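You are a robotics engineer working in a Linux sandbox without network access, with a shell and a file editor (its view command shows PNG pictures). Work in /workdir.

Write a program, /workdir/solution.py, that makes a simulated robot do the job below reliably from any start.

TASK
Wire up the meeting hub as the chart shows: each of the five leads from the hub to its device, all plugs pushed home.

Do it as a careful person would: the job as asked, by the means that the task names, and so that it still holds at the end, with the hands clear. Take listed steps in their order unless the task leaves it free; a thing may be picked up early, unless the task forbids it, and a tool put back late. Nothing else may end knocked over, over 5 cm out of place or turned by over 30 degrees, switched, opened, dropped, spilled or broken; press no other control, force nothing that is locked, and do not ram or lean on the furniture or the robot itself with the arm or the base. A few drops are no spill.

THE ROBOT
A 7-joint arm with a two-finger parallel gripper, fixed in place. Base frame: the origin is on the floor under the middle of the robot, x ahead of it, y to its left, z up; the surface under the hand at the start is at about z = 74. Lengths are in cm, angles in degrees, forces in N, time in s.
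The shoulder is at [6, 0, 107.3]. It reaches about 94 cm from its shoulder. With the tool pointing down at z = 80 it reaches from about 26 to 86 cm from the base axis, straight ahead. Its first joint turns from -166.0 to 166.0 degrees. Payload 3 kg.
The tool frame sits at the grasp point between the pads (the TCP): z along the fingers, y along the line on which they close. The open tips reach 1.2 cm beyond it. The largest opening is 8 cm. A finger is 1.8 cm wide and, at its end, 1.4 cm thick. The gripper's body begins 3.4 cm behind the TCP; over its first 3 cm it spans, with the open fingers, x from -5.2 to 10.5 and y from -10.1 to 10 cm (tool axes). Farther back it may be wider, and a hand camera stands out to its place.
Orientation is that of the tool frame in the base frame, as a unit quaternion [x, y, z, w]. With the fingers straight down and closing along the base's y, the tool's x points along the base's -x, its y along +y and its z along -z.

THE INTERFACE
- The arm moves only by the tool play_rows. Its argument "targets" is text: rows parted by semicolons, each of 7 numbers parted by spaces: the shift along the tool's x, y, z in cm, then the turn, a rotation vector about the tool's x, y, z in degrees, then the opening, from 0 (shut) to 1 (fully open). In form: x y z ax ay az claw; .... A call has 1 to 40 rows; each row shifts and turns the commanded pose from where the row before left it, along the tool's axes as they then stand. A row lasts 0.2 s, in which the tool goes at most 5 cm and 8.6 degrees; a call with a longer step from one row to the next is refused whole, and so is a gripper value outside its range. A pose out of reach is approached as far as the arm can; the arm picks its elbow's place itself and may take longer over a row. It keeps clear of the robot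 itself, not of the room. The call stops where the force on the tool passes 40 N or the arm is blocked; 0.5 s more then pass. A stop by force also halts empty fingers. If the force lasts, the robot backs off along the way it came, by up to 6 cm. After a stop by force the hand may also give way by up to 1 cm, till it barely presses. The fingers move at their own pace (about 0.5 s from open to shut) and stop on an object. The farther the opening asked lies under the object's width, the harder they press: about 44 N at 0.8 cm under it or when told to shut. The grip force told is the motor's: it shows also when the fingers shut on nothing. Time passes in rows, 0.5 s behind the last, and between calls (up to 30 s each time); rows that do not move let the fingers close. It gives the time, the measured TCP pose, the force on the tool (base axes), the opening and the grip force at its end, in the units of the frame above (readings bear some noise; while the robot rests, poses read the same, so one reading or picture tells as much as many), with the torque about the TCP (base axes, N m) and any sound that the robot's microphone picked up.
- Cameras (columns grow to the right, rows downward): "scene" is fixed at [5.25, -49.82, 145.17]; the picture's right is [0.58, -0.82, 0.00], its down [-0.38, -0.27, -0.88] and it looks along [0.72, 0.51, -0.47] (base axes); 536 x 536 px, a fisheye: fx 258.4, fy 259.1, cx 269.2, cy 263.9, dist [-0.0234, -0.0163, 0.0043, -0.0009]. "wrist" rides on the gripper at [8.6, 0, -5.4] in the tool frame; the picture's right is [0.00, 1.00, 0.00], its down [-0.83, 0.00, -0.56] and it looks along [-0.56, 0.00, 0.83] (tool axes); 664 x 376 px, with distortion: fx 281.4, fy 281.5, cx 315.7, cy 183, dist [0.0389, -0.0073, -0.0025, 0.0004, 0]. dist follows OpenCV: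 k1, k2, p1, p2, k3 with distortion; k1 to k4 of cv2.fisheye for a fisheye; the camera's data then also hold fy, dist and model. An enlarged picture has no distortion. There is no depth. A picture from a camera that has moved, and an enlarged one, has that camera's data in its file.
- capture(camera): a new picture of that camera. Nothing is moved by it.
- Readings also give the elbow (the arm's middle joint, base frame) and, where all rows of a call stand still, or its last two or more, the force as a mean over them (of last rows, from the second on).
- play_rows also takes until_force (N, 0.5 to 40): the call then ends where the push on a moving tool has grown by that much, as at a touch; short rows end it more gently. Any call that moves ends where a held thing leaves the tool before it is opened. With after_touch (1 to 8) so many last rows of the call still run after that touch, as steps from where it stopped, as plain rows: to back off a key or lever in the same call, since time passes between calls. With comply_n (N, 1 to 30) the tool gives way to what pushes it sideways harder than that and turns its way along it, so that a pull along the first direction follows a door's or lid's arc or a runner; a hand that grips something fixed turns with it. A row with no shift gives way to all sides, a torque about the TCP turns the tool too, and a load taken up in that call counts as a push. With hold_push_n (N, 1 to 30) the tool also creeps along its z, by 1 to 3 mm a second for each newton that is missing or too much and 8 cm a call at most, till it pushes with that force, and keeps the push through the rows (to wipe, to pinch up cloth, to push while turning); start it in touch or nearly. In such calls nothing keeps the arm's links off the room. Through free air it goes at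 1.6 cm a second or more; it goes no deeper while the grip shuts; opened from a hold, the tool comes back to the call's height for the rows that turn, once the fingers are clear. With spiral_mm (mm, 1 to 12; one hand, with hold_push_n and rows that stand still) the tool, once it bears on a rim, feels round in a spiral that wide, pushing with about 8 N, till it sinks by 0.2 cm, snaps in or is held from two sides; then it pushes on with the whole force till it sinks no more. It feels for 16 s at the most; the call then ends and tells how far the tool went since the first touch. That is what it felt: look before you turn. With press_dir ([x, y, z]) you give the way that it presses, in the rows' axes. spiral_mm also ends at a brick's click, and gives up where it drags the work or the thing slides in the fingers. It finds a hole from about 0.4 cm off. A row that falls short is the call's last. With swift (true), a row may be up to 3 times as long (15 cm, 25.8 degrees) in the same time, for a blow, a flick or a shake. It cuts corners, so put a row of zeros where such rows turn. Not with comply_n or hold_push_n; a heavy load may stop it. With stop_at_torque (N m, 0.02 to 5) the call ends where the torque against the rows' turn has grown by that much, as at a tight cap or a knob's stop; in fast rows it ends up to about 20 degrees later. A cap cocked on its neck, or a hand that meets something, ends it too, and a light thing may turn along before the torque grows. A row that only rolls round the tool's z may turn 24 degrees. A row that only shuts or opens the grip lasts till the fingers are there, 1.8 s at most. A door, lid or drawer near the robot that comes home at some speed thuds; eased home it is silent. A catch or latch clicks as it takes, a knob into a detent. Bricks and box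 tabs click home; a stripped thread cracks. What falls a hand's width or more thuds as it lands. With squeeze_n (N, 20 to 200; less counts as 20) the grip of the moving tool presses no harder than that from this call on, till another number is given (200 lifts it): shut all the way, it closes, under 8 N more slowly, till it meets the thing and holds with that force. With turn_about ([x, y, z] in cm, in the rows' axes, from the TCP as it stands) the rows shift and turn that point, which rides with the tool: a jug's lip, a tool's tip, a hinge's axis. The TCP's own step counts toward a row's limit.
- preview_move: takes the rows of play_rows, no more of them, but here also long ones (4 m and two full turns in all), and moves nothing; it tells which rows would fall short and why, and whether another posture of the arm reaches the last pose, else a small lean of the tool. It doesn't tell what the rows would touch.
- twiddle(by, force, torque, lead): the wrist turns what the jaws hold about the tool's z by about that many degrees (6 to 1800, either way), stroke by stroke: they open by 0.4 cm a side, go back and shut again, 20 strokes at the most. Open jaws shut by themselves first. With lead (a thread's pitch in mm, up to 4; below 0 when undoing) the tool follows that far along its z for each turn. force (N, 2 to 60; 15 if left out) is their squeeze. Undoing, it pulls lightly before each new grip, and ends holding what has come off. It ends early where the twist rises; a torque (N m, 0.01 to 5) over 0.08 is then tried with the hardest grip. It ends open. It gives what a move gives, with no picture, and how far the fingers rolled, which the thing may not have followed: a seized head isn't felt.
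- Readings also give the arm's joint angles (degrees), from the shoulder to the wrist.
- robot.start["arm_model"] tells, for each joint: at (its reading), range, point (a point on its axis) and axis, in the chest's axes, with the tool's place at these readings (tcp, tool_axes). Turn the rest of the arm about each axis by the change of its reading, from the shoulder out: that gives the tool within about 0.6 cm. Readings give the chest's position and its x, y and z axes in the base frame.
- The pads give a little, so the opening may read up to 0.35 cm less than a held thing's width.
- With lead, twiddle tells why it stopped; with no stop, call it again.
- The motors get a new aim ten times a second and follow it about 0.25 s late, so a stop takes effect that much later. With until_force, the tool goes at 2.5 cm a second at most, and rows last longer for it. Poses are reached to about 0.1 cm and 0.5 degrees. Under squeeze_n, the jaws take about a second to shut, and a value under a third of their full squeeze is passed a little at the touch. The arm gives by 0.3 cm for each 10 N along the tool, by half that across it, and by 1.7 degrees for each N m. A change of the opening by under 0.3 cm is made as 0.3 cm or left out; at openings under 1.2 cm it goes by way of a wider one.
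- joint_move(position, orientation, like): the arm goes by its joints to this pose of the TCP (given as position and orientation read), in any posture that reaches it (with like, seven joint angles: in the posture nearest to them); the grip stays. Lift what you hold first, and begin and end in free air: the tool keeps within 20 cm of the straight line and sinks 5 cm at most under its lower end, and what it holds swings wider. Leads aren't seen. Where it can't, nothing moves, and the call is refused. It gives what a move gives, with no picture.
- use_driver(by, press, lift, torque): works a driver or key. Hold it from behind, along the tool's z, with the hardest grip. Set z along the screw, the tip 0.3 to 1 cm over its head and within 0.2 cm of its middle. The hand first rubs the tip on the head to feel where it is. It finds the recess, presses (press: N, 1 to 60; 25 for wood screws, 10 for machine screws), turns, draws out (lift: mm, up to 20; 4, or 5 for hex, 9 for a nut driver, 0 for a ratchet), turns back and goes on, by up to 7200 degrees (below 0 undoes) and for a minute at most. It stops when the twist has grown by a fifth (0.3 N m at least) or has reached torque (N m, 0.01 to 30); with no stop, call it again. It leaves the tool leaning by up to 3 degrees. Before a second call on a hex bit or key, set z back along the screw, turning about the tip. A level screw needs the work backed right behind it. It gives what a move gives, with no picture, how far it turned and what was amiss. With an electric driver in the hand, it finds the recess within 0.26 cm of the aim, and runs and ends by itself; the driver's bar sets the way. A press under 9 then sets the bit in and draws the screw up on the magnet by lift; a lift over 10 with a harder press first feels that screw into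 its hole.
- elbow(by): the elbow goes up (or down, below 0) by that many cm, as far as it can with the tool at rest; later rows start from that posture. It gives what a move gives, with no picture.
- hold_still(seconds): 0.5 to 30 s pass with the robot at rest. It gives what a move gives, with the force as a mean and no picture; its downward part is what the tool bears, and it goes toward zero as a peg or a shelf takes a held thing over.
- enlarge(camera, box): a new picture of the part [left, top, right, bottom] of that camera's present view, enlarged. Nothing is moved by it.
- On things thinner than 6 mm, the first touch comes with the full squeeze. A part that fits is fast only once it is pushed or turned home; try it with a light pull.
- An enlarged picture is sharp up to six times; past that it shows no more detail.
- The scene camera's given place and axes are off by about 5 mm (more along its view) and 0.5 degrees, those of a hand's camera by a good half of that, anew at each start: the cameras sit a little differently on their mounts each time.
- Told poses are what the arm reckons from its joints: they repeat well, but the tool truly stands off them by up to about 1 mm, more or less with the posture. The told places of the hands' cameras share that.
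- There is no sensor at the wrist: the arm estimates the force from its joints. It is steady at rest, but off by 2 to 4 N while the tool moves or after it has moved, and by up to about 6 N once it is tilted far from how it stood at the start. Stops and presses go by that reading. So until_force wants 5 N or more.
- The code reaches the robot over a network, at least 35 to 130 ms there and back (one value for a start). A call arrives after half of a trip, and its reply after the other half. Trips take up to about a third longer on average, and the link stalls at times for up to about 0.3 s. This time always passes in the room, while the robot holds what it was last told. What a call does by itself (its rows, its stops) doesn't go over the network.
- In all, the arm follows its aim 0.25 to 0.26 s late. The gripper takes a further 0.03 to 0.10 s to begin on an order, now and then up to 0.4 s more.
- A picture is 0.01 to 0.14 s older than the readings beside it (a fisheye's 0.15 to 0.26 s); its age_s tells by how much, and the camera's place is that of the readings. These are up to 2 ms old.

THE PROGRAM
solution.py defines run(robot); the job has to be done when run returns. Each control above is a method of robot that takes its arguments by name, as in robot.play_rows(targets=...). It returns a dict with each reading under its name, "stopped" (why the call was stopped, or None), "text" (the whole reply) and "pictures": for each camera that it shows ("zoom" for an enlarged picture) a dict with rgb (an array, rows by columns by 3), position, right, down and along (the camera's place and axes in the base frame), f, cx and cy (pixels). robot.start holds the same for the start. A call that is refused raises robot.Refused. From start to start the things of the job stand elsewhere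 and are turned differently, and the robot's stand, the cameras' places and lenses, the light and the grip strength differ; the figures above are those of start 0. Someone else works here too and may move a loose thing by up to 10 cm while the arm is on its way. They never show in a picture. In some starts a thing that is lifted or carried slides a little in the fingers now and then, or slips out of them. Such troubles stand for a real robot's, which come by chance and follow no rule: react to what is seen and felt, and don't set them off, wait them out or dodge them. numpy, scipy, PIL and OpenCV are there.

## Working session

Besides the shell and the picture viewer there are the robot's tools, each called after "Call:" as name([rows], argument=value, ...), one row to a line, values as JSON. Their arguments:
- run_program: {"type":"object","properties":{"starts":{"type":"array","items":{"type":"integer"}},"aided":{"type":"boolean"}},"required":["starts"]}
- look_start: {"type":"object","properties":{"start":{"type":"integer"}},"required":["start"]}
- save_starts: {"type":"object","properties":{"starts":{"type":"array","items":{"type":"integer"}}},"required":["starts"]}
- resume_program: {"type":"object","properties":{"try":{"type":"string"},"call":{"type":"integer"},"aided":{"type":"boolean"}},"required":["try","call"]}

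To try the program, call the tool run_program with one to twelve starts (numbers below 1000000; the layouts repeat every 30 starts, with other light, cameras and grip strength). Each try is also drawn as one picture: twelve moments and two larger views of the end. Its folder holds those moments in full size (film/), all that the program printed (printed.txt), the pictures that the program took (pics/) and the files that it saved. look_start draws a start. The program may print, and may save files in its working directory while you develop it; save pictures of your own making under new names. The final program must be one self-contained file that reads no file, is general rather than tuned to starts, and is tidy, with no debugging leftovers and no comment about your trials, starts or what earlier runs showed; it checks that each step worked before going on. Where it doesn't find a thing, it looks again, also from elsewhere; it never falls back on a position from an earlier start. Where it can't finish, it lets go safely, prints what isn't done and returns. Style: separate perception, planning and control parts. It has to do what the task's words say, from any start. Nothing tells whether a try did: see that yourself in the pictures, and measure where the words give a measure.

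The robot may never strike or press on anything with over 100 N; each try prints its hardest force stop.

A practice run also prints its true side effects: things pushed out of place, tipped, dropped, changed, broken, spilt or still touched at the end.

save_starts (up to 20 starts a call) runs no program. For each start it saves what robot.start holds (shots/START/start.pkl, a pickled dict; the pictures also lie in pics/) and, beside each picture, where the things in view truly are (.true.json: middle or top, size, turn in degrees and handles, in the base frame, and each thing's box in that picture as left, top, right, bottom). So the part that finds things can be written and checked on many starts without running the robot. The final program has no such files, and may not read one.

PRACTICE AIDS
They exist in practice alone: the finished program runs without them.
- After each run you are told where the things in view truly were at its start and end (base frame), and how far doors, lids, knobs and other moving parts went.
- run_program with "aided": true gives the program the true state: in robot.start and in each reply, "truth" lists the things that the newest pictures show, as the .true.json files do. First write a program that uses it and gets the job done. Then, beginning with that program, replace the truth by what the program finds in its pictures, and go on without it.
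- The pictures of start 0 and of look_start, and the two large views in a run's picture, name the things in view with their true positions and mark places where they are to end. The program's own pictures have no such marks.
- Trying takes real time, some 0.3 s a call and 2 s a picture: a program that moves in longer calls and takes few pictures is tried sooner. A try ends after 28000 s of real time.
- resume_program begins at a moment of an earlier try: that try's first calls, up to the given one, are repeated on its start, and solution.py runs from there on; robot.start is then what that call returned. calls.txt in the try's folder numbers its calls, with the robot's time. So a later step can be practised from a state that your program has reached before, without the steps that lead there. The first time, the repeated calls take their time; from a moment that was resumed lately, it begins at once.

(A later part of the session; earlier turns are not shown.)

```bash
cd /workdir && cat src/e_plan.py
```

```text
# ======================================================================================
# Planning
# ======================================================================================

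ROW_HEIGHT = 23.0       # no device is taller
CARRY_HEIGHT = 7.0      # of the TCP; clears plugs that lie about or sit in their sockets
FINGER_REACH = 1.2      # beyond the TCP
PAD_HALF_WIDTH = 0.9
FINGER_THICKNESS = 1.4
LEAD_LENGTH = 48.0
HAND_OUTLINE = mirrored(np.array([          # in the tool frame
    [-0.9, 3.0, 1.2], [0.9, 3.0, 1.2], [-2.2, 10.1, -3.4], [2.2, 10.1, -3.4], [-3, 10.1, -10],
    [3, 10.1, -10], [-5.2, 1.7, -4.6], [-5.2, 1.7, -8.3], [9.5, 2.5, -5.0], [11, 2.5, -9],
    [-4.5, 4.5, -12], [4.5, 4.5, -12], [-4.5, 4.5, -20], [4.5, 4.5, -20]]))


@dataclass(frozen=True)
class Hold:
    """A way to have a plug in the fingers."""
    lean: float             # of the hand, with the plug level
    setback: float          # of the TCP behind the front of the plug's body
    cost: float = 0.0

    def plug_in_tool(self, kind):
        tool = Pose(finger_height(self.lean) * Z, hand_axes(0, self.lean))
        return tool.inverse() @ Pose(np.array([self.setback - BODY_LENGTH / 2, 0, kind.height / 2]))


# The hand may stand over the low hub, but has to keep before a device.
HUB_HOLDS = (Hold(15, 2.1), Hold(15, 2.4, 0.3), Hold(15, 1.7, 0.4), Hold(28, 2.85, 0.8),
             Hold(28, 2.2, 0.8))
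DEVICE_HOLDS = (Hold(28, 2.85), Hold(28, 3.05, 0.3))
MOVING_HOLDS = (Hold(0, 1.5), Hold(0, 0.6, 0.3), Hold(0, 2.4, 0.3), Hold(20, 1.2, 0.6))


@dataclass(eq=False)
class Socket:
    plate: Pose
    kind: PlugKind
    label: np.ndarray
    on_hub: bool
    colour: str = ""        # of the lead that the chart gives it
    filled: bool = False

    @property
    def holds(self):
        return HUB_HOLDS if self.on_hub else DEVICE_HOLDS

    @property
    def seat(self):
        """The pose of a plug that is home."""
        return self.plate.shifted(self.plate.axes @ [-BODY_LENGTH / 2, 0, 0])

    def __str__(self):
        return f"the {self.colour} lead at {'the hub' if self.on_hub else 'its device'}"


@dataclass
class LooseEnd:
    socket: Socket          # where it belongs
    place: np.ndarray
    plug: Pose = None       # None where the plug is hidden


@dataclass
class Grasp:
    pose: Pose
    opening: float
    cost: float = 0.0
    gap: float = 0.0            # between the fingers and the table; 0 is a light touch
    slide_back: float = 0.0     # how far to draw a plug back before it is lifted
    hold: Hold = None


def hub_among(plates):
    """The numbers of the plates that stand closest together, one for each lead."""
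    count = len(LEADS)
    first = min(range(len(plates) - count + 1),
                key=lambda i: np.linalg.norm(plates[i].at - plates[i + count - 1].at))
    return range(first, first + count)


def match_labels(words, sockets):
    """The lead for each socket, or None if the words seen for the leads leave a doubt."""
    scores = np.full((len(COLOURS), len(sockets)), -9.0)
    for i, colour in enumerate(COLOURS):
        fitting = [j for j, socket in enumerate(sockets) if socket.kind == LEADS[colour]]
        if len(fitting) == 1:
            scores[i, fitting] = 1.0
        elif words[colour]:
            likeness = np.array(words[colour]) @ np.array([sockets[j].label for j in fitting]).T
            scores[i, fitting] = likeness[np.argmax(likeness.max(axis=1))]
    leads, places = linear_sum_assignment(-scores)
    chosen, next_best = scores[leads, places], np.sort(scores, axis=1)[:, -2]
    if np.all((chosen > 0.8) & (chosen > next_best + 0.03)):
        return [COLOURS[i] for i in np.argsort(places)]
    return None


def viewpoint(camera_on_tool, target, distance, lean, heading=0.0, roll=0.0):
    """A tool pose from which the camera sees `target`, rolled about the line of sight."""
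    axes = hand_axes(heading, lean)
    sight = axes @ camera_on_tool.axes @ turn(X, -6) @ Z
    axes = turn(sight, roll) @ axes
    return Pose(target - distance * sight - axes @ camera_on_tool.at, axes)


def lookouts(camera_on_tool, target, distance, lean):
    """Tool poses that see `target` from above, the steepest first; the later ones need less
    reach."""
    return [viewpoint(camera_on_tool, target, distance, lean + more, heading)
            for more, heading in ((0, 0), (8, 0), (16, 10), (24, 20), (32, 25))]


def intrusion(pose):
    """How far the hand reaches past the sockets' faces, at heights where devices may stand."""
    points = pose.place(HAND_OUTLINE)
    return points[points[:, 2] < ROW_HEIGHT, 0].max(initial=-np.inf)


def room_round(pose):
    """How far the hand is from the devices, and from the leads on the table."""
    points = pose.place(HAND_OUTLINE)
    return min(np.maximum(-points[:, 0], points[:, 2] - ROW_HEIGHT).min(),
               points[:, 2].min() - SOCKET_HEIGHT - 1)


def way_past_row(start, goal):
    """Waypoints to `goal` that keep the hand off the devices."""
    worst = max(intrusion(start.toward(goal, share)) for share in np.linspace(0.05, 0.95, 19))
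    if worst < max(-1.5, min(max(intrusion(start), intrusion(goal)), -0.3)):
        return [goal]
    back = -(worst + 2.0) * X
    return [start.shifted(back), goal.shifted(back), goal]


class Linkage:
    """The arm's joints. Left to itself on straight moves, the arm winds its wrist up against
    the stops, so postures are chosen here."""

    def __init__(self, start):
        model = start["arm_model"]
        self.chest = Pose(np.array(start["chest position"], float), squared(start["chest axes"]))
        self.tool = Pose(np.array(model["tcp"], float), squared(model["tool_axes"]))
        self.angles, self.points = np.array(model["at"]), np.array(model["point"])
        self.axes = model["axis"] / np.linalg.norm(model["axis"], axis=1, keepdims=True)
        self.limits = np.transpose(model["range"]) + [[2.0], [-2.0]]

    def pose(self, joints):
        pose = self.chest
        spins = Rotation.from_rotvec(self.axes * (joints - self.angles)[:, None], degrees=True)
        for spin, point in zip(spins.as_matrix(), self.points):
            pose = pose @ Pose(point - spin @ point, spin)
        return pose @ self.tool

    def nearest(self, goal, joints, weights=1.0):
        """The posture nearest to `joints` that reaches a pose; None if there is none nearby."""
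        def misses(trial):
            off = goal.inverse() @ self.pose(trial)
            return np.r_[off.at, Rotation.from_matrix(off.axes).as_rotvec(degrees=True) / 2,
                         (trial - joints) * weights / 200]

        fit = least_squares(misses, np.clip(joints, *self.limits), bounds=self.limits, x_scale=30,
                            max_nfev=60)
        return fit.x if np.linalg.norm(fit.fun[:6]) < 0.1 else None

    def can_follow(self, joints, way):
        """Whether straight moves through some poses can be made from a posture."""
        for goal in way:
            start = self.pose(joints)
            for share in (1 / 3, 2 / 3, 1):
                before, joints = joints, self.nearest(start.toward(goal, share), joints)
                if joints is None or np.abs(joints - before).max() > 50:
                    return False
        return True

    def posture(self, goal, onward=()):
        """A posture for a pose from which the way `onward` is open: with upper arm and forearm
        untwisted if it can be, else with the wrist turned over. None if there is none."""
        side = heading_of(self.chest.local(goal.at) - self.points[0])
        roll = wrapped(side - (self.chest.inverse() @ goal).heading + 180)
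        for twist in (0, 60, -60, 130, -130):
            joints = self.nearest(goal, np.array([side, 20, 0, 120, twist, 30, roll - twist]),
                                  np.array([0, 0, 1, 0, 1, 0, 0]))
            if joints is not None and abs(joints[2]) < 65 and self.can_follow(joints, onward):
                return joints
        return None

    def hops(self, start, goal, splits=4):
        """Postures that lead from one posture to another, so close together that the hand keeps
        near the straight line. None if it would come too near to something."""
        shares = np.linspace(0, 1, 13)
        curve = [self.pose(start + share * (goal - start)) for share in shares]
        line = [curve[0].toward(curve[-1], share) for share in shares]
        clear = min(map(room_round, curve)) > min(min(map(room_round, line)) - 0.25, 1.5)
        straight = all(np.linalg.norm(a.at - b.at) < 3 for a, b in zip(curve, line))
        if splits and not (clear and straight):
            middle = self.nearest(line[6], (start + goal) / 2)
            if middle is not None:
                halves = self.hops(start, middle, splits - 1), self.hops(middle, goal, splits - 1)
                if all(halves):
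                    return halves[0] + halves[1]
        return [goal] if clear else None

    def route(self, joints, goal, onward=()):
        """Postures that lead round the devices to a pose; None if there is no way."""
        route = [joints]
        for pose in way_past_row(self.pose(joints), goal):
            posture = self.posture(pose, onward if pose is goal else ())
            hops = None if posture is None else self.hops(route[-1], posture)
            if hops is None:
                return None
            route += hops
        return route[1:]


def loose_ends(table, sockets):
    """The ends of the leads that still lie on the table; of two, the left gets the left socket."""
    ends = []
    for colour in COLOURS:
        own = [s for s in sockets if s.colour == colour]
        empty, seats = [s for s in own if not s.filled], [s.seat.at for s in own if s.filled]
        if not empty:
            continue
        plugs = [p for p in find_plugs(table, colour, slack=0.7)
                 if not any(p.at[0] > -4 and abs(p.at[1] - seat[1]) < 2 for seat in seats)]
        found = [(p.at, p) for p in plugs[:len(empty)]]
        if len(found) < len(empty):
            tips = [tip for tip in Cord(table, colour).ends()
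                    if tip[0] > -3 or table.read(table.table, [tip - 2 * X, tip + 2 * X]).all()]
            for place in seats + [place for place, _ in found]:
                tips = sorted(tips, key=lambda tip: np.linalg.norm(tip[:2] - place[:2]))[1:]
            found += [(tip, None) for tip in sorted(tips, key=lambda tip: -tip[0])]
        found = sorted(found[:len(empty)], key=lambda end: -end[0][1])
        if len(found) == 1:
            empty.sort(key=lambda s: abs(s.plate.at[1] - found[0][0][1]))
        ends += [LooseEnd(socket, *end) for socket, end in zip(empty, found)]
    return ends


def finger_height(lean):
    """The TCP's height at which the fingers touch the table."""
    lean = np.radians(lean)
    return FINGER_REACH * np.cos(lean) + PAD_HALF_WIDTH * abs(np.sin(lean))


def finger_span(lean):
    """From where to where, ahead of the TCP, the fingers are as low as a plug."""
    sin, cos = np.sin(np.radians(lean)), np.cos(np.radians(lean))
    return (FINGER_REACH * sin - PAD_HALF_WIDTH * cos - 1.1 * sin / cos,
            FINGER_REACH * sin + PAD_HALF_WIDTH * cos)


def cords_across(table, plug, colour):
    """Places along a plug, from the middle of its body, where cords lie over it."""
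    along, across = np.moveaxis(plug.local(table.points)[..., :2], -1, 0)
    side, near = LEADS[colour].width / 2, np.abs(along - 0.7) < 2.3
    others = np.any([without_specks(table.leads[c], 150) for c in COLOURS if c != colour], axis=0)
    places = along[others & near & (np.abs(across) < side)]
    own = [along[table.leads[colour] & near & (np.abs(sign * across - side - 0.55) < 0.2)]
           for sign in (1, -1)]
    if min(map(len, own)) > 5:
        middle, slant = np.mean([own[0].mean(), own[1].mean()]), abs(own[0].mean() - own[1].mean())
        places = np.r_[places, middle + (slant / 4 + CORD_WIDTH / 2) * np.linspace(-1, 1, 40)]
    return places


def plug_grasps(table, end, holds):
    """Ways to take an end's plug by one of some holds, the best first."""
    if end.plug is None:
        return []
    plug, colour, width = end.plug, end.socket.colour, end.socket.kind.width
    own, others = table.leads[colour], table.others(colour)
    in_line = np.abs(plug.local(table.points)[..., 1]) < width / 2 + 0.3
    cords = np.float32(others | (own & ~in_line))
    bodies = np.float32(morphed(own | others, cv2.MORPH_OPEN, 5) & ~in_line)
    lying_over = cords_across(table, plug, colour)
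    covered, grasps = len(lying_over) > 8, []
    slide_back = 5.5 - lying_over.min() if covered else 1.0
    for hold, twist, (margin, tightness) in product(holds, (0, -8, 8, -16, 16, -24, 24),
                                                    ((0.8, 0.0), (0.55, 0.1), (0.35, 0.5))):
        rear, front = finger_span(hold.lean)
        along, heading = BODY_LENGTH / 2 - hold.setback, wrapped(plug.heading + twist)
        if np.sum((lying_over > along + rear - 0.1) & (lying_over < along + front + 0.1)) > 4:
            continue
        foot = Pose(plug.place([along, 0, 0]) * [1, 1, 0], turn(Z, heading))
        half = (width / 2 + margin) / np.cos(np.radians(twist)) + abs(twist) / 45
        swept = foot.place(mirrored(area((rear - 0.2, front + 0.2),
                                         (width / 2, half + FINGER_THICKNESS + 0.15))))
        gap = CORD_WIDTH if table.read(cords, swept).sum() > 2 else 0.0
        pose = Pose(foot.at + Z * (finger_height(hold.lean) + gap), hand_axes(heading, hold.lean))
        if abs(heading) < 115 and intrusion(pose) < -0.5 and table.read(bodies, swept).sum() < 2:
            cost = (hold.cost + abs(twist) / 16 + tightness + 2.0 * (gap > 0) + 1.0 * covered
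                    + max(abs(heading) - 60, 0) / 40)
            grasps.append(Grasp(pose, 2 * half, cost, gap, slide_back, hold))
    return sorted(grasps, key=lambda grasp: grasp.cost)


def at_height(pose, height):
    return Pose(np.r_[pose.at[:2], height], pose.axes)


def clear_of_row(pose, room=0.5):
    return pose.shifted(-max(intrusion(pose) + room, 0) * X)


def upright(pose):
    """Where the hand carries a plug from or to a pose: upright, which leaves the wrist most
    room, and well before the row."""
    return clear_of_row(Pose(np.array([max(pose.at[0], -15), pose.at[1], CARRY_HEIGHT + 0.8]),
                             hand_axes(0, 0)), 4.0)


def way_out(pose, slide_back):
    """Waypoints that draw a held plug out from whatever lies near its tip, and lift it."""
    raised = pose.shifted(0.7 * Z + 0.5 * direction(pose.heading))
    drawn = clear_of_row(raised.shifted(slide_back * direction(pose.heading)))
    return [raised, drawn, at_height(drawn, CARRY_HEIGHT)]


def clearance_map(table, colours):
    """For each cell, how far it is to the given leads and to the table's edge."""
    taken = np.any([table.leads[colour] for colour in colours], axis=0) | ~table.table
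    return cv2.distanceTransform(np.uint8(~taken), cv2.DIST_L2, 3) * table.STEP


def room_for_plug(clearance, table, place, heading):
    """How much free table there would be round a plug."""
    return table.read(clearance, place + np.outer([-1.5, 0, 1.5], direction(heading))).min()


def free_spot(table, colour, near):
    """A place near `near` where a plug that points at the sockets is easy to take again."""
    clearance = clearance_map(table, [c for c in COLOURS if c != colour])
    spots = area((-13, -7), (near[1] - 8, near[1] + 8), 1.0)
    return max(spots, key=lambda spot: min(room_for_plug(clearance, table, spot, 0), 3.0)
               - 0.05 * np.linalg.norm(spot[:2] - near[:2]))


def cord_pinches(table, colour, way, anchored):
    """Ways to pinch a cord near the start of `way`, the best first. Each comes with the length
    of lead before it and the heading in which that part leaves the fingers."""
    own, others = table.leads[colour], table.others(colour)
    run = np.r_[0, np.cumsum(np.linalg.norm(np.diff(way, axis=0), axis=1))]
    pinches = []
    for length in np.arange(3.7, min(run[-1] - (10 if anchored else 1.5), 26), 0.5):
        strand = np.column_stack([np.interp(length + np.linspace(-2, 2, 21), run, way[:, k])
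                                  for k in (0, 1)] + [np.zeros(21)])
        toward_end = heading_of(strand[6] - strand[14])
        if table.read(own, strand[7:14]).mean() < 0.7:
            continue
        for twist in (0, -20, 20, -40, 40):
            heading = (toward_end + twist + 90) % 180 - 90
            half = 0.75 + abs(twist) / 45
            pose = Pose(strand[10] + Z * finger_height(0), hand_axes(heading, 0))
            swept = Pose(strand[10], turn(Z, heading)).place(mirrored(
                area((-1.1, 1.1), (0, half + FINGER_THICKNESS + 0.15))))
            off_strand = np.linalg.norm(swept[:, None] - strand, axis=2).min(axis=1) > 0.5
            if (intrusion(pose) < -0.6 and table.read(others, swept).sum() < 2
                    and table.read(own, swept[off_strand]).sum() < 2):
                cost = length / 4 + abs(twist) / 20 + abs(heading) / 90
                pinches.append((Grasp(pose, 2 * half, cost), length, toward_end))
    return sorted(pinches, key=lambda pinch: pinch[0].cost)


def drag_goal(table, end, pinch, length, toward_end, anchors):
    """Where to take a pinched cord so that its plug trails out onto free table, pointing at the
    sockets. `anchors` are the places where the lead is already plugged in."""
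    clearance = clearance_map(table, [c for c in COLOURS if c != end.socket.colour])
    in_gap = end.place[0] > -2.5
    start, best = end.place * [1, 1, 0], (np.inf, None)
    for heading in range(-20, 21, 10) if in_gap else range(-90, 91, 15):
        turning = np.clip(wrapped(heading - toward_end), -100, 100)
        hand = np.clip(wrapped(pinch.pose.heading + 180) + turning, -100, 100)
        for travel in np.arange(10.0 if in_gap else 5.0, 17.0):
            plug = start - travel * direction(heading)
            goal = Pose(plug - length * direction(heading) + Z * pinch.pose.at[2],
                        hand_axes(hand, 0))
            if intrusion(goal) > -1.5 or any(
                    np.linalg.norm(goal.at - a) > LEAD_LENGTH - length - 5 for a in anchors):
                continue
            cost = (2 * max(3 - room_for_plug(clearance, table, plug, heading), 0) + travel / 6
                    + abs(heading) / 40 + abs(turning) / 60 + max(plug[0] + 7, 0)
                    + max(-22 - goal.at[0], 0)
                    + np.linalg.norm(plug[:2] - end.socket.plate.at[:2]) / 20)
            best = min(best, (cost, goal), key=lambda option: option[0])
    return best[1]


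def lean_for(held):
    """The hand's lean at which a plug is level; `held` is its pose in the tool frame."""
    return float(np.degrees(np.arctan2(held.axes[2, 0], -held.axes[0, 0])))


def tool_pose_to_seat(socket_seat, held, more_lean=0.0):
    """The tool pose that brings a plug to its seat. The pads keep it square, so only the lean
    is left to choose."""
    axes = socket_seat.axes @ hand_axes(0, lean_for(held) + more_lean)
    tip = np.array([BODY_LENGTH / 2, 0, 0])
    return Pose(socket_seat.place(tip) - axes @ held.place(tip), axes)


def home_pose(socket, held):
    """The tool pose that seats a plug and keeps the hand off the device; None if there is none."""
    poses = (tool_pose_to_seat(socket.seat, held, more_lean) for more_lean in range(4))
    return next((p for p in poses if socket.on_hub or intrusion(p) < socket.plate.at[0]), None)


def way_in(socket, home):
    """Waypoints that bring a plug down before its socket, up to the hole and home."""
    before = home.shifted(-(socket.kind.tip + 0.6) * X)
    return [before.shifted([-1, 0, 3]), before.shifted(-0.5 * X), before, home]
```

```bash
cd /workdir && cat src/f_control.py src/g_job.py
```

```text
# ======================================================================================
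# Control
# ======================================================================================

class Arm:
    """Moves the robot and takes its pictures, in the bench frame."""

    FULL_OPENING = 8.0
    ROW_TURN = 7.5
    ROWS_A_CALL = 40
    CORD_PULL = 8

    def __init__(self, robot):
        self.robot = robot
        self.reading = robot.start
        self.bench = Pose()             # the bench frame in the base frame
        self.mount = Pose()             # the true camera in the told camera's axes
        self.aim = self.pose            # the commanded pose
        self.opening = self.width       # the commanded opening
        self.sounds = []
        self.linkage = Linkage(robot.start)
        self.lens = View.of(robot.start["pictures"]["wrist"])
        self.told_camera = self.pose.inverse() @ self.lens.camera

    @property
    def pose(self):
        return self.bench.inverse() @ Pose(
            np.array(self.reading["position"], float),
            Rotation.from_quat(self.reading["orientation"]).as_matrix())

    @property
    def joints(self):
        return np.array(self.reading["joint angles"], float)

    @property
    def width(self):
        return float(self.reading["gripper_width"])

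    @property
    def force(self):
        return np.array(self.reading["wrist_force"], float) @ self.bench.axes

    @property
    def camera_on_tool(self):
        return self.told_camera @ self.mount

    def move_bench(self, pose):
        """Make `pose`, given in the present bench frame, the new bench frame."""
        self.bench, self.aim = self.bench @ pose, pose.inverse() @ self.aim
        self.linkage.chest = pose.inverse() @ self.linkage.chest

    def look(self, at=None):
        """A picture from the hand camera; enlarged on the points `at` if there are any."""
        if at is None:
            picture = self._call("capture", camera="wrist")["pictures"]["wrist"]
        else:
            pixels = replace(self.lens, camera=self.pose @ self.camera_on_tool).project(at)
            size = np.array(self.lens.rgb.shape[1::-1])
            low = np.clip(pixels.min(axis=0), 0, size - 40)
            high = np.clip(pixels.max(axis=0), low + 40, size)
            picture = self._call("enlarge", camera="wrist",
                                 box=[int(v) for v in (*low, *high)])["pictures"]["zoom"]
        view = View.of(picture)
        return replace(view, camera=self.bench.inverse() @ view.camera @ self.mount)

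    def _rows(self, way, step):
        rows, pose = [], self.aim
        for goal in way:
            spin = Rotation.from_matrix(pose.axes.T @ goal.axes).as_rotvec(degrees=True)
            count = max(1, int(np.ceil(max(np.linalg.norm(goal.at - pose.at) / step,
                                           np.linalg.norm(spin) / self.ROW_TURN))))
            shift = (goal.at - pose.at) / count
            for _ in range(count):
                rows.append([*(shift @ pose.axes), *(spin / count)])
                pose = pose @ small_pose(rows[-1])
        return rows, pose

    def _text(self, rows):
        claw = float(np.clip(self.opening / self.FULL_OPENING, 0, 1))
        return "; ".join(" ".join(f"{v:.4f}" for v in (*row, claw)) for row in rows)

    def _call(self, control, **arguments):
        try:
            return getattr(self.robot, control)(**arguments)
        except self.robot.Refused as refusal:
            raise Trouble(f"{control} was refused: {refusal}") from refusal

    def _drive(self, control, **arguments):
        self.reading = self._call(control, **arguments)
        self.sounds += [line for line in self.reading["text"].splitlines()
                        if line.startswith("heard")]

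    def play(self, way, step=4.0, rest=0, **options):
        """Go through poses, `step` cm a row, then `rest` rows. Tells why it stopped, or None."""
        rows, end = self._rows(way, step)
        rows += [[0.0] * 6] * rest
        for first in range(0, len(rows), self.ROWS_A_CALL):
            self._drive("play_rows", targets=self._text(rows[first:first + self.ROWS_A_CALL]),
                        **options)
            if self.reading["stopped"]:
                self.aim = self.pose
                return self.reading["stopped"]
        self.aim = end
        return None

    def _arrive(self, goal):
        stopped = self.reading["stopped"]
        if stopped or np.linalg.norm(self.pose.at - goal.at) > 0.8:
            self.aim = self.pose
            raise Trouble(stopped.split(";")[0] if stopped else "a pose was not reached")
        self.aim = goal

    def move(self, *way, step=4.0, rest=1, **options):
        """Go straight through poses in free air; raises Trouble if the last isn't reached."""
        self.play(way, step, rest, **options)
        self._arrive(way[-1])

    def can_reach(self, goal, onward=()):
        return self.linkage.route(self.joints, goal, onward) is not None

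    def travel(self, goal, onward=()):
        """Go by the joints to a pose in free air, from which the way `onward` is to be open."""
        route = self.linkage.route(self.joints, goal, onward)
        if route is None:
            raise Trouble("a place is out of reach")
        for joints in route:
            aim = goal if joints is route[-1] else self.linkage.pose(joints)
            pose = self.bench @ aim
            try:
                self._drive("joint_move", position=pose.at.tolist(), like=joints.tolist(),
                            orientation=Rotation.from_matrix(pose.axes).as_quat().tolist())
            except Trouble:
                note('refused', joints.round())
                self.play([aim], rest=1, until_force=self.CORD_PULL)
            self._arrive(aim)

    def carry(self, goal):
        """Take a plug along the row till it is before a pose, slowly enough to stop when its
        cord catches."""
        self.travel(upright(self.aim))
        self.move(upright(goal), until_force=self.CORD_PULL)

    def settle(self, goal):
        """Go to a pose nearby and take out what the servos leave."""
        self.move(goal, step=1.5)
        for _ in range(2):
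            miss = goal.at - self.pose.at
            if np.linalg.norm(miss) < 0.07:
                break
            self.move(self.aim.shifted(0.8 * miss))

    def grip(self, opening, **options):
        self.opening = opening
        self.play([], rest=3, **options)



# ======================================================================================
# The job
# ======================================================================================

class Job:
    MOST_ROUNDS = 60
    HOME_GAP = 0.3      # a plug that has not snapped in stands out by more

    def __init__(self, robot):
        self.arm = Arm(robot)
        self.sockets = []
        self.setbacks = Counter()       # for each socket, all failed attempts
        self.stalls = Counter()         # and those since its plug was last laid elsewhere
        self.doubtful = set()           # sockets that a failed attempt may have left a plug in
        self.holding = None             # the grasp by which something is in the fingers
        self.table_z = 0.0              # where the fingers last felt the table

    def visit(self, pose):
        """Travel to a pose. Tells whether the hand got there."""
        try:
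            self.arm.travel(pose)
        except Trouble as trouble:
            note('visit', trouble)
            return False
        return True

    def visit_one_of(self, poses):
        if not any(map(self.visit, poses)):
            raise Trouble("there is no way to look at a place")

    # ---- getting to know the bench

    def find_row(self):
        """Look round from above till all sockets are seen; sets the bench frame."""
        arm, plates = self.arm, []
        first = np.clip(heading_of(arm.pose.at), 0, 50)
        for radius, height, lean in ((44, 28, 12), (36, 30, 18), (50, 30, 5)):
            for heading in first + np.array([0, -35, 35, -70, 70]):
                ahead, left = direction(heading), direction(heading + 90)
                arm.move(Pose(radius * ahead + (TABLE_Z + height) * Z, hand_axes(heading, lean)))
                for side in (-35, 0, 35):
                    middle = (radius + 22) * ahead + side * left + (TABLE_Z + SOCKET_HEIGHT) * Z
                    plates += find_plates(arm.look(rectangle(middle, ahead, left, (32, 44))),
                                          TABLE_Z)
                row = line_up(plates)
                if len(row) == 2 * len(LEADS):
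                    return self.set_bench(row)
        raise Trouble("the ten sockets were not found")

    def set_bench(self, plates):
        places = np.array([p.at for p in plates])
        bench = Pose(places.mean(axis=0) - SOCKET_HEIGHT * Z, row_axes(places, plates[0].heading))
        self.arm.move_bench(bench)
        return [Pose(bench.local(place)) for place in places]

    def calibrate(self, hub):
        """Learn how the camera sits on the hand by seeing the hub's plates from many sides."""
        arm, sightings, middle = self.arm, [], np.mean([p.at for p in hub], axis=0)
        for aside, *stance in ((0, 40, 10, 0, 0), (0, 32, 10, 0, 55), (14, 30, 5, 0, 0),
                               (0, 23, 20, -33, 0), (0, 20, 25, 0, 0), (0, 23, 20, 33, 0),
                               (-14, 30, 5, 0, 0), (0, 32, 10, 0, -55)):
            if not self.visit(viewpoint(arm.camera_on_tool, middle + aside * Y, *stance)):
                continue
            view = arm.look(rectangle(middle, Y, Z, (24, 5)))
            plates = [measure_plate(view, guess, 1.3) for guess in hub]
            sightings += [(view.camera, i, view.camera.local(plate.at))
                          for i, plate in enumerate(plates) if plate]
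        if len(sightings) < 3 * len(hub):
            raise Trouble("the hub's sockets could not be measured")
        arm.mount, miss = calibrate_mount(sightings, [p.at for p in hub])
        note('mount', len(sightings), arm.mount.at.round(2), Rotation.from_matrix(arm.mount.axes).as_rotvec(degrees=True).round(2), round(miss, 3))

    def study_socket(self, guess, on_hub):
        arm = self.arm
        for lean, heading in ((18, 0), (8, 15), (8, -15)):
            if not self.visit(viewpoint(arm.camera_on_tool, guess.at, 21, lean, heading)):
                continue
            view = arm.look(rectangle(guess.at + 0.6 * Z, Y, Z, (7.5, 5.5)))
            plate = measure_plate(view, guess, 1.3)
            label = socket_label(view, plate) if plate else None
            if label is not None:
                return Socket(plate, hole_kind(view, plate), label, on_hub)
        raise Trouble("a socket could not be made out")

    def study_sockets(self):
        row = self.find_row()
        hub = hub_among(row)
        self.calibrate([row[i] for i in hub])
        self.sockets = [self.study_socket(plate, i in hub) for i, plate in enumerate(row)]
        for socket, plate in zip(self.sockets, self.set_bench([s.plate for s in self.sockets])):
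            socket.plate = plate
        note('bench', self.arm.bench.at.round(2), round(self.arm.bench.heading, 2), np.ptp([s.plate.at for s in self.sockets], axis=0).round(2))

    def read_chart(self):
        """Give each socket its lead, by the words at the two ends of the chart's lines."""
        arm = self.arm
        groups = [[s for s in self.sockets if s.on_hub == on_hub] for on_hub in (True, False)]
        words = [{colour: [] for colour in COLOURS} for _ in groups]
        middle = np.mean([s.plate.at[1] for s in groups[0]])
        for aside, height in ((0, 33), (14, 33), (-14, 33), (7, 27), (-7, 27), (28, 33), (-28, 33)):
            if not self.visit(Pose(np.array([-12, middle + aside, height]), hand_axes(0, 28))):
                continue
            region = patch(np.array([14, middle + aside, 13]), -Y, -Z, (90, 32), 0.1)
            lines = chart_lines(arm.look(), region)
            if not lines:
                continue
            ends = np.concatenate(list(lines.values()))
            view = arm.look(np.vstack([ends + 14 * Y + 3 * Z, ends - 14 * Y - 3 * Z]))
            for colour, line in chart_lines(view, region).items():
                for seen, readings in zip(words, chart_labels(view, *line)):
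                    seen[colour] += readings
            leads = [match_labels(seen, group) for seen, group in zip(words, groups)]
            note('chart', len(lines), [l and ''.join(c[0] for c in l) for l in leads])
            if all(leads):
                for socket, colour in zip(sum(groups, []), sum(leads, [])):
                    socket.colour = colour
                return
        raise Trouble("the chart could not be read")

    # ---- looking at the leads

    def survey(self, shift=0.0):
        """Map the table from a line of stations along the row."""
        arm = self.arm
        left, right = self.sockets[0].plate.at[1], self.sockets[-1].plate.at[1]
        table = TableMap(right - 22, left + 22)
        stations = np.linspace(right + 3, left + 1, 5) + shift
        arm.grip(Arm.FULL_OPENING)
        for y in stations if arm.pose.at[1] < 0 else stations[::-1]:
            self.visit_one_of(lookouts(arm.camera_on_tool, np.array([-10, y, 0]), 33, -12))
            table.add(arm.look())
        return table

    def look_closely(self, table, end):
        """Look straight down on an end, and bring the map and the end up to date."""
        arm, middle = self.arm, np.array([min(end.place[0] - 1, -6), end.place[1], 0])
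        self.visit_one_of(lookouts(arm.camera_on_tool, middle + 11 * X, 37, -16))
        table.add(arm.look(rectangle(middle, X, Y, (15, 26))), overrule=True)
        near = [p for p in find_plugs(table, end.socket.colour, slack=0.25)
                if np.linalg.norm(p.at - end.place) < 3 and p.at[0] < -1.9]
        if near:
            plug = min(near, key=lambda p: np.linalg.norm(p.at - end.place))
            return LooseEnd(end.socket, plug.at, plug)
        return LooseEnd(end.socket, end.place)

    def gap_at(self, socket):
        """How far the plug stands out of a socket; None if there is none."""
        arm, seat = self.arm, socket.seat
        for aside in (0, 3):
            self.visit_one_of(lookouts(arm.camera_on_tool, seat.at + [9, aside, 0], 33, -16))
            gap = gap_of_seated_plug(arm.look(rectangle(seat.at, X, Y, (8, 7))), socket.colour, seat)
            if gap is not None:
                return gap
        return None

    # ---- taking and letting go

    def can_take(self, grasp, onward):
        return self.arm.can_reach(at_height(grasp.pose, CARRY_HEIGHT), [grasp.pose, *onward])

    def choose_grasp(self, table, end, holds):
        """The best grasp within reach, or None."""
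        grasps = plug_grasps(table, end, holds)
        best_of_each = [next(g for g in grasps if g.hold == hold) for hold in
                        dict.fromkeys(g.hold for g in grasps)]
        grasp = next((g for g in best_of_each + grasps[1:12]
                      if self.can_take(g, way_out(g.pose, g.slide_back))), None)
        note('grasp', len(grasps), grasp and '%.1f open %.1f gap %.1f back %d %s' % (grasp.cost, grasp.opening, grasp.gap, grasp.slide_back, grasp.hold))
        return grasp

    def lower_fingers(self, grasp):
        """Bring the open fingers down; unless they are to stay above it, till they feel the
        table."""
        arm = self.arm
        goal = grasp.pose.shifted(self.table_z * Z)
        arm.move(goal.shifted(1.7 * Z), step=2.0)
        arm.play([goal.shifted(0.4 * Z)], step=0.5, rest=1, until_force=7)
        if arm.pose.at[2] > goal.at[2] + 0.75:
            raise Trouble("the fingers came down on something")
        if grasp.gap:
            arm.play([goal], step=0.25, rest=1, until_force=7)
        elif arm.play([goal.shifted(-0.7 * Z)], step=0.12, until_force=6):
            self.table_z = float(np.clip(arm.pose.at[2] - grasp.pose.at[2] - 0.05, -0.4, 0.3))
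        arm.aim = at_height(goal, arm.pose.at[2])

    def take(self, grasp, width, onward=(), squeeze=200):
        """Lower the fingers round something and close them on it."""
        arm = self.arm
        arm.travel(at_height(grasp.pose, CARRY_HEIGHT), [grasp.pose, *onward])
        arm.grip(grasp.opening)
        self.lower_fingers(grasp)
        arm.grip(0, squeeze_n=squeeze)
        note('grip', arm.width, (arm.pose.at - grasp.pose.at).round(2), arm.force.round(1), arm.reading['joint angles'])
        if not width - 0.23 < arm.width < width + 0.1:
            raise Trouble(f"the fingers closed to {arm.width} cm, not on what was meant")
        self.holding = grasp

    def pick_plug(self, end, grasp):
        """Take a plug and lift it. Gives its expected pose in the tool frame."""
        arm = self.arm
        self.take(grasp, end.socket.kind.width, way_out(grasp.pose, grasp.slide_back))
        ahead = (end.plug.at - arm.pose.at) @ end.plug.axes[:, 0]
        above = arm.pose.at[2] - self.table_z - finger_height(grasp.hold.lean)
        held = replace(grasp.hold, setback=ahead + BODY_LENGTH / 2).plug_in_tool(end.socket.kind)
        arm.move(*way_out(arm.aim, grasp.slide_back), step=1.0, until_force=arm.CORD_PULL)
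        return held @ Pose(-above * Z)

    def rise(self):
        """Go up to carrying height, and away from the sockets."""
        arm = self.arm
        if arm.pose.at[2] < CARRY_HEIGHT - 0.5:
            clear = arm.aim.shifted(1.8 * Z)
            arm.play([clear, at_height(clear_of_row(clear, 1.0), CARRY_HEIGHT + 1)], step=1.5, rest=1)

    def let_go(self):
        """Open the fingers a little and rise."""
        arm = self.arm
        arm.aim = arm.pose
        arm.grip(max(arm.width + 0.9, 1.5))
        self.holding = None
        self.rise()

    def put_down(self, table, colour):
        """Lay the plug in the fingers on free table; if its cord catches, as near as it gets."""
        arm, grasp = self.arm, self.holding
        arm.aim = arm.pose
        if arm.pose.at[2] > grasp.pose.at[2] + 0.8:
            down = Pose(free_spot(table, colour, arm.pose.at) + grasp.pose.at[2] * Z,
                        hand_axes(0, grasp.hold.lean))
            with suppress(Trouble):
                arm.move(at_height(clear_of_row(arm.aim, 2.5), CARRY_HEIGHT),
                         until_force=arm.CORD_PULL)
                arm.carry(down)
                arm.travel(at_height(down, CARRY_HEIGHT), [down])
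            arm.play([at_height(arm.pose, down.at[2] + self.table_z)], step=0.5, until_force=7)
        self.let_go()

    # ---- plugging in

    def measure_held(self, socket, held, views):
        """Where the plug now sits in the fingers."""
        arm = self.arm
        if arm.width < socket.kind.width - 0.4:
            raise Trouble("the plug slipped out of the fingers")
        found = find_held_plug([replace(view, camera=arm.camera_on_tool) for view in views],
                               socket.colour, held)
        if found is None:
            raise Trouble("the plug is not seen as it should sit in the fingers")
        note('held', held.local(found.at).round(2), Rotation.from_matrix(held.axes.T @ found.axes).as_rotvec(degrees=True).round(1), arm.width)
        if abs(lean_for(found) - self.holding.hold.lean) > 10:
            raise Trouble("the plug sits askew in the fingers")
        return found

    def sight(self, socket, held):
        """Bring the plug beside its socket and measure both; the plug is seen before and after
        the hand tips forward, against two backgrounds. Gives the plate and the held plug."""
        arm, round_plug, plate = self.arm, held.place(2.0 * plug_corners(socket.kind)), None
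        taken = [s.plate.at[1] - socket.plate.at[1] for s in self.sockets if s.filled]
        side = -np.sign(min([*taken, 12 * np.sign(socket.plate.at[1])], key=abs))
        for aside in (5.8 * side, -5.8 * side):
            beside = tool_pose_to_seat(socket.seat, held).shifted([-4.5, aside, 3.5])
            arm.carry(beside)
            views = [arm.look(arm.pose.place(round_plug))]
            arm.travel(beside, way_in(socket, tool_pose_to_seat(socket.seat, held)))
            views.append(arm.look(arm.pose.place(round_plug)))
            plate = measure_plate(arm.look(rectangle(socket.plate.at, Y, Z, (5, 4))),
                                  socket.plate, 0.7, depth_doubt=0.1)
            note('plate', plate and (plate.at - socket.plate.at).round(2), arm.reading['joint angles'])
            if plate:
                break
        return plate or socket.plate, self.measure_held(socket, held, views)

    def enter(self, socket, home):
        """Bring the tip into the hole; if it meets the rim, feel round for the hole."""
        arm, tip = self.arm, socket.kind.tip
        *approach, before, _ = way_in(socket, home)
        arm.move(*approach, until_force=arm.CORD_PULL)
        arm.settle(before)
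        arm.sounds.clear()
        stopped = arm.play([arm.aim.shifted(home.at - before.at)], step=0.3, until_force=8)
        note('in', (arm.pose.at - home.at).round(2), arm.force.round(1), arm.sounds, arm.reading['joint angles'])
        if stopped and home.at[0] - arm.pose.at[0] > (tip + 0.5) / 2:
            arm.play([], rest=2, hold_push_n=12, spiral_mm=4,
                     press_dir=list(map(float, X @ arm.aim.axes)))
            arm.aim = arm.pose
            note('spiral', (arm.pose.at - home.at).round(2), arm.force.round(1), [l for l in arm.reading['text'].splitlines() if 'sank' in l or 'felt' in l or 'spiral' in l])

    def push(self):
        """Push on in ever smaller steps till the plug snaps in. Tells whether it did."""
        arm = self.arm
        for _ in range(9):
            push = -arm.force[0]
            if push > 30 or (arm.sounds and push > 12):
                break
            if arm.play([arm.aim.shifted(np.clip((33 - push) / 45, 0.12, 0.45) * X)], step=0.25,
                        rest=1):
                break
            note('push', arm.pose.at[0].round(2), arm.force.round(1), arm.sounds)
        arm.play([arm.aim.shifted(-0.8 * (arm.aim.at[0] - arm.pose.at[0]) * X)], rest=1)
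        return any("snap" in sound for sound in arm.sounds)

    def plug_in(self, table, end):
        """Take an end's plug and push it home. False if there is no way to take it."""
        arm, socket = self.arm, end.socket
        grasp = self.choose_grasp(table, end, socket.holds)
        if grasp is None:
            return False
        held = self.pick_plug(end, grasp)
        for _ in range(3):
            plate, held = self.sight(socket, held)
            home = home_pose(replace(socket, plate=plate), held)
            if home is None:
                raise Trouble("the plug is held too short for this socket")
            self.doubtful.add(socket)
            self.enter(socket, home)
            if self.push():
                self.doubtful.discard(socket)
                socket.filled = True
                self.let_go()
                return True
            arm.move(arm.pose.shifted(-3.5 * X), step=0.5)
            self.rise()
        raise Trouble("the plug did not go home")

    def press_home(self, socket, gap):
        """Take a plug that stands out of its socket and push it home."""
        held = socket.holds[0].plug_in_tool(socket.kind)
        pose = tool_pose_to_seat(socket.seat, held).shifted(-gap * X)
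        self.take(Grasp(pose, socket.kind.width + 1.1, gap=SOCKET_HEIGHT), socket.kind.width)
        self.arm.sounds.clear()
        self.push()
        self.let_go()

    def check(self, socket):
        """See whether a socket's plug is home; one that stands out is pushed in."""
        gap = self.gap_at(socket)
        if gap is not None and gap > self.HOME_GAP:
            self.press_home(socket, gap)
            gap = self.gap_at(socket)
        socket.filled = gap is not None and gap <= self.HOME_GAP
        if gap is None or socket.filled:
            self.doubtful.discard(socket)

    # ---- freeing a plug that can't be taken as it lies

    def move_plug(self, table, end):
        """Take a plug in any way and lay it on free table. False if there is no way."""
        grasp = self.choose_grasp(table, end, MOVING_HOLDS)
        if grasp is None:
            return False
        self.pick_plug(end, grasp)
        self.put_down(table, end.socket.colour)
        return True

    def drag_clear(self, table, end):
        """Pinch the cord behind a plug and draw the plug onto free table. False if the cord
        can't be pinched."""
        arm, colour = self.arm, end.socket.colour
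        anchors = [s.seat.at for s in self.sockets if s.colour == colour and s.filled]
        way = Cord(table, colour).way_from(end.place)
        for pinch, length, toward_end in cord_pinches(table, colour, way, bool(anchors))[:12]:
            goal = drag_goal(table, end, pinch, length, toward_end, anchors)
            if goal and self.can_take(pinch, [goal]):
                note('drag', length, pinch.pose.at.round(1), round(toward_end), goal.at.round(1), round(wrapped(goal.heading + 180)))
                self.take(pinch, CORD_WIDTH, [goal], squeeze=20)
                arm.move(arm.aim.shifted(1.3 * Z), goal.shifted(1.3 * Z), step=0.5,
                         until_force=arm.CORD_PULL)
                arm.play([goal.shifted(0.3 * Z)], step=0.5, until_force=7)
                self.let_go()
                return True
        return False

    # ---- the order of things

    def next_end(self, table):
        """The loose end that is easiest to deal with now."""
        def effort(end):
            grasps = plug_grasps(table, end, end.socket.holds)
            return ((grasps[0].cost if grasps else 6.0) + 2.5 * self.setbacks[end.socket]
                    + abs(end.place[1] - end.socket.plate.at[1]) / 50)

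        return min(loose_ends(table, self.sockets), key=effort, default=None)

    def work_on(self, table, end):
        """Plug an end in, or else free it. After two failures, begin with another way."""
        socket, ways = end.socket, [self.plug_in, self.move_plug, self.drag_clear]
        first = max(self.stalls[socket] - 1, 0) % len(ways)
        try:
            end = self.look_closely(table, end)
            note('END', end.socket, end.place.round(1), end.plug and round(end.plug.heading), first)
            if not any(way(table, end) for way in ways[first:] + ways[:first]):
                raise Trouble("neither its plug nor its cord can be taken")
            self.stalls[socket] = 0
        except Trouble as trouble:
            print(f"Trouble with {socket}: {trouble}")
            note('TROUBLE', trouble)
            self.setbacks[socket] += 1
            self.stalls[socket] += 1
            if self.holding and self.holding.hold and self.arm.width > CORD_WIDTH:
                self.put_down(table, socket.colour)
            else:
                self.let_go()

    def play_round(self):
        """Deal with one loose end. Tells whether all plugs were seen to be home."""
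        last_look = all(s.filled for s in self.sockets)
        for socket in self.sockets:
            if last_look or socket in self.doubtful:
                self.check(socket)
        if all(s.filled for s in self.sockets):
            return last_look
        for shift in (0, 8, -8):
            table = self.survey(shift)
            end = self.next_end(table)
            if end:
                self.work_on(table, end)
                return False
        self.doubtful = set(self.sockets)
        raise Trouble("no loose end is in sight")

    def wire_up(self):
        failures_in_a_row = 0
        for _ in range(self.MOST_ROUNDS):
            try:
                if self.play_round():
                    return
                failures_in_a_row = 0
            except Trouble as trouble:
                print(f"Trouble: {trouble}")
                note('TROUBLE', trouble)
                self.let_go()
                self.stand_clear()
                failures_in_a_row += 1
                if failures_in_a_row > 3:
                    return

    def stand_clear(self):
        arm = self.arm
        arm.aim = arm.pose
        arm.play([at_height(clear_of_row(arm.aim, 3.0), max(arm.aim.at[2], ROW_HEIGHT + 5))], rest=1)


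def run(robot):
    job = Job(robot)
    try:
        job.study_sockets()
        job.read_chart()
        job.wire_up()
        job.stand_clear()
    except Trouble as trouble:
        print(f"Stopped: {trouble}")
    undone = [str(socket) for socket in job.sockets if not socket.filled]
    if not any(socket.colour for socket in job.sockets):
        print("Not done: no lead is plugged in.")
    else:
        print(f"Not done: {', '.join(undone)}." if undone else "All ten plugs are home.")
```

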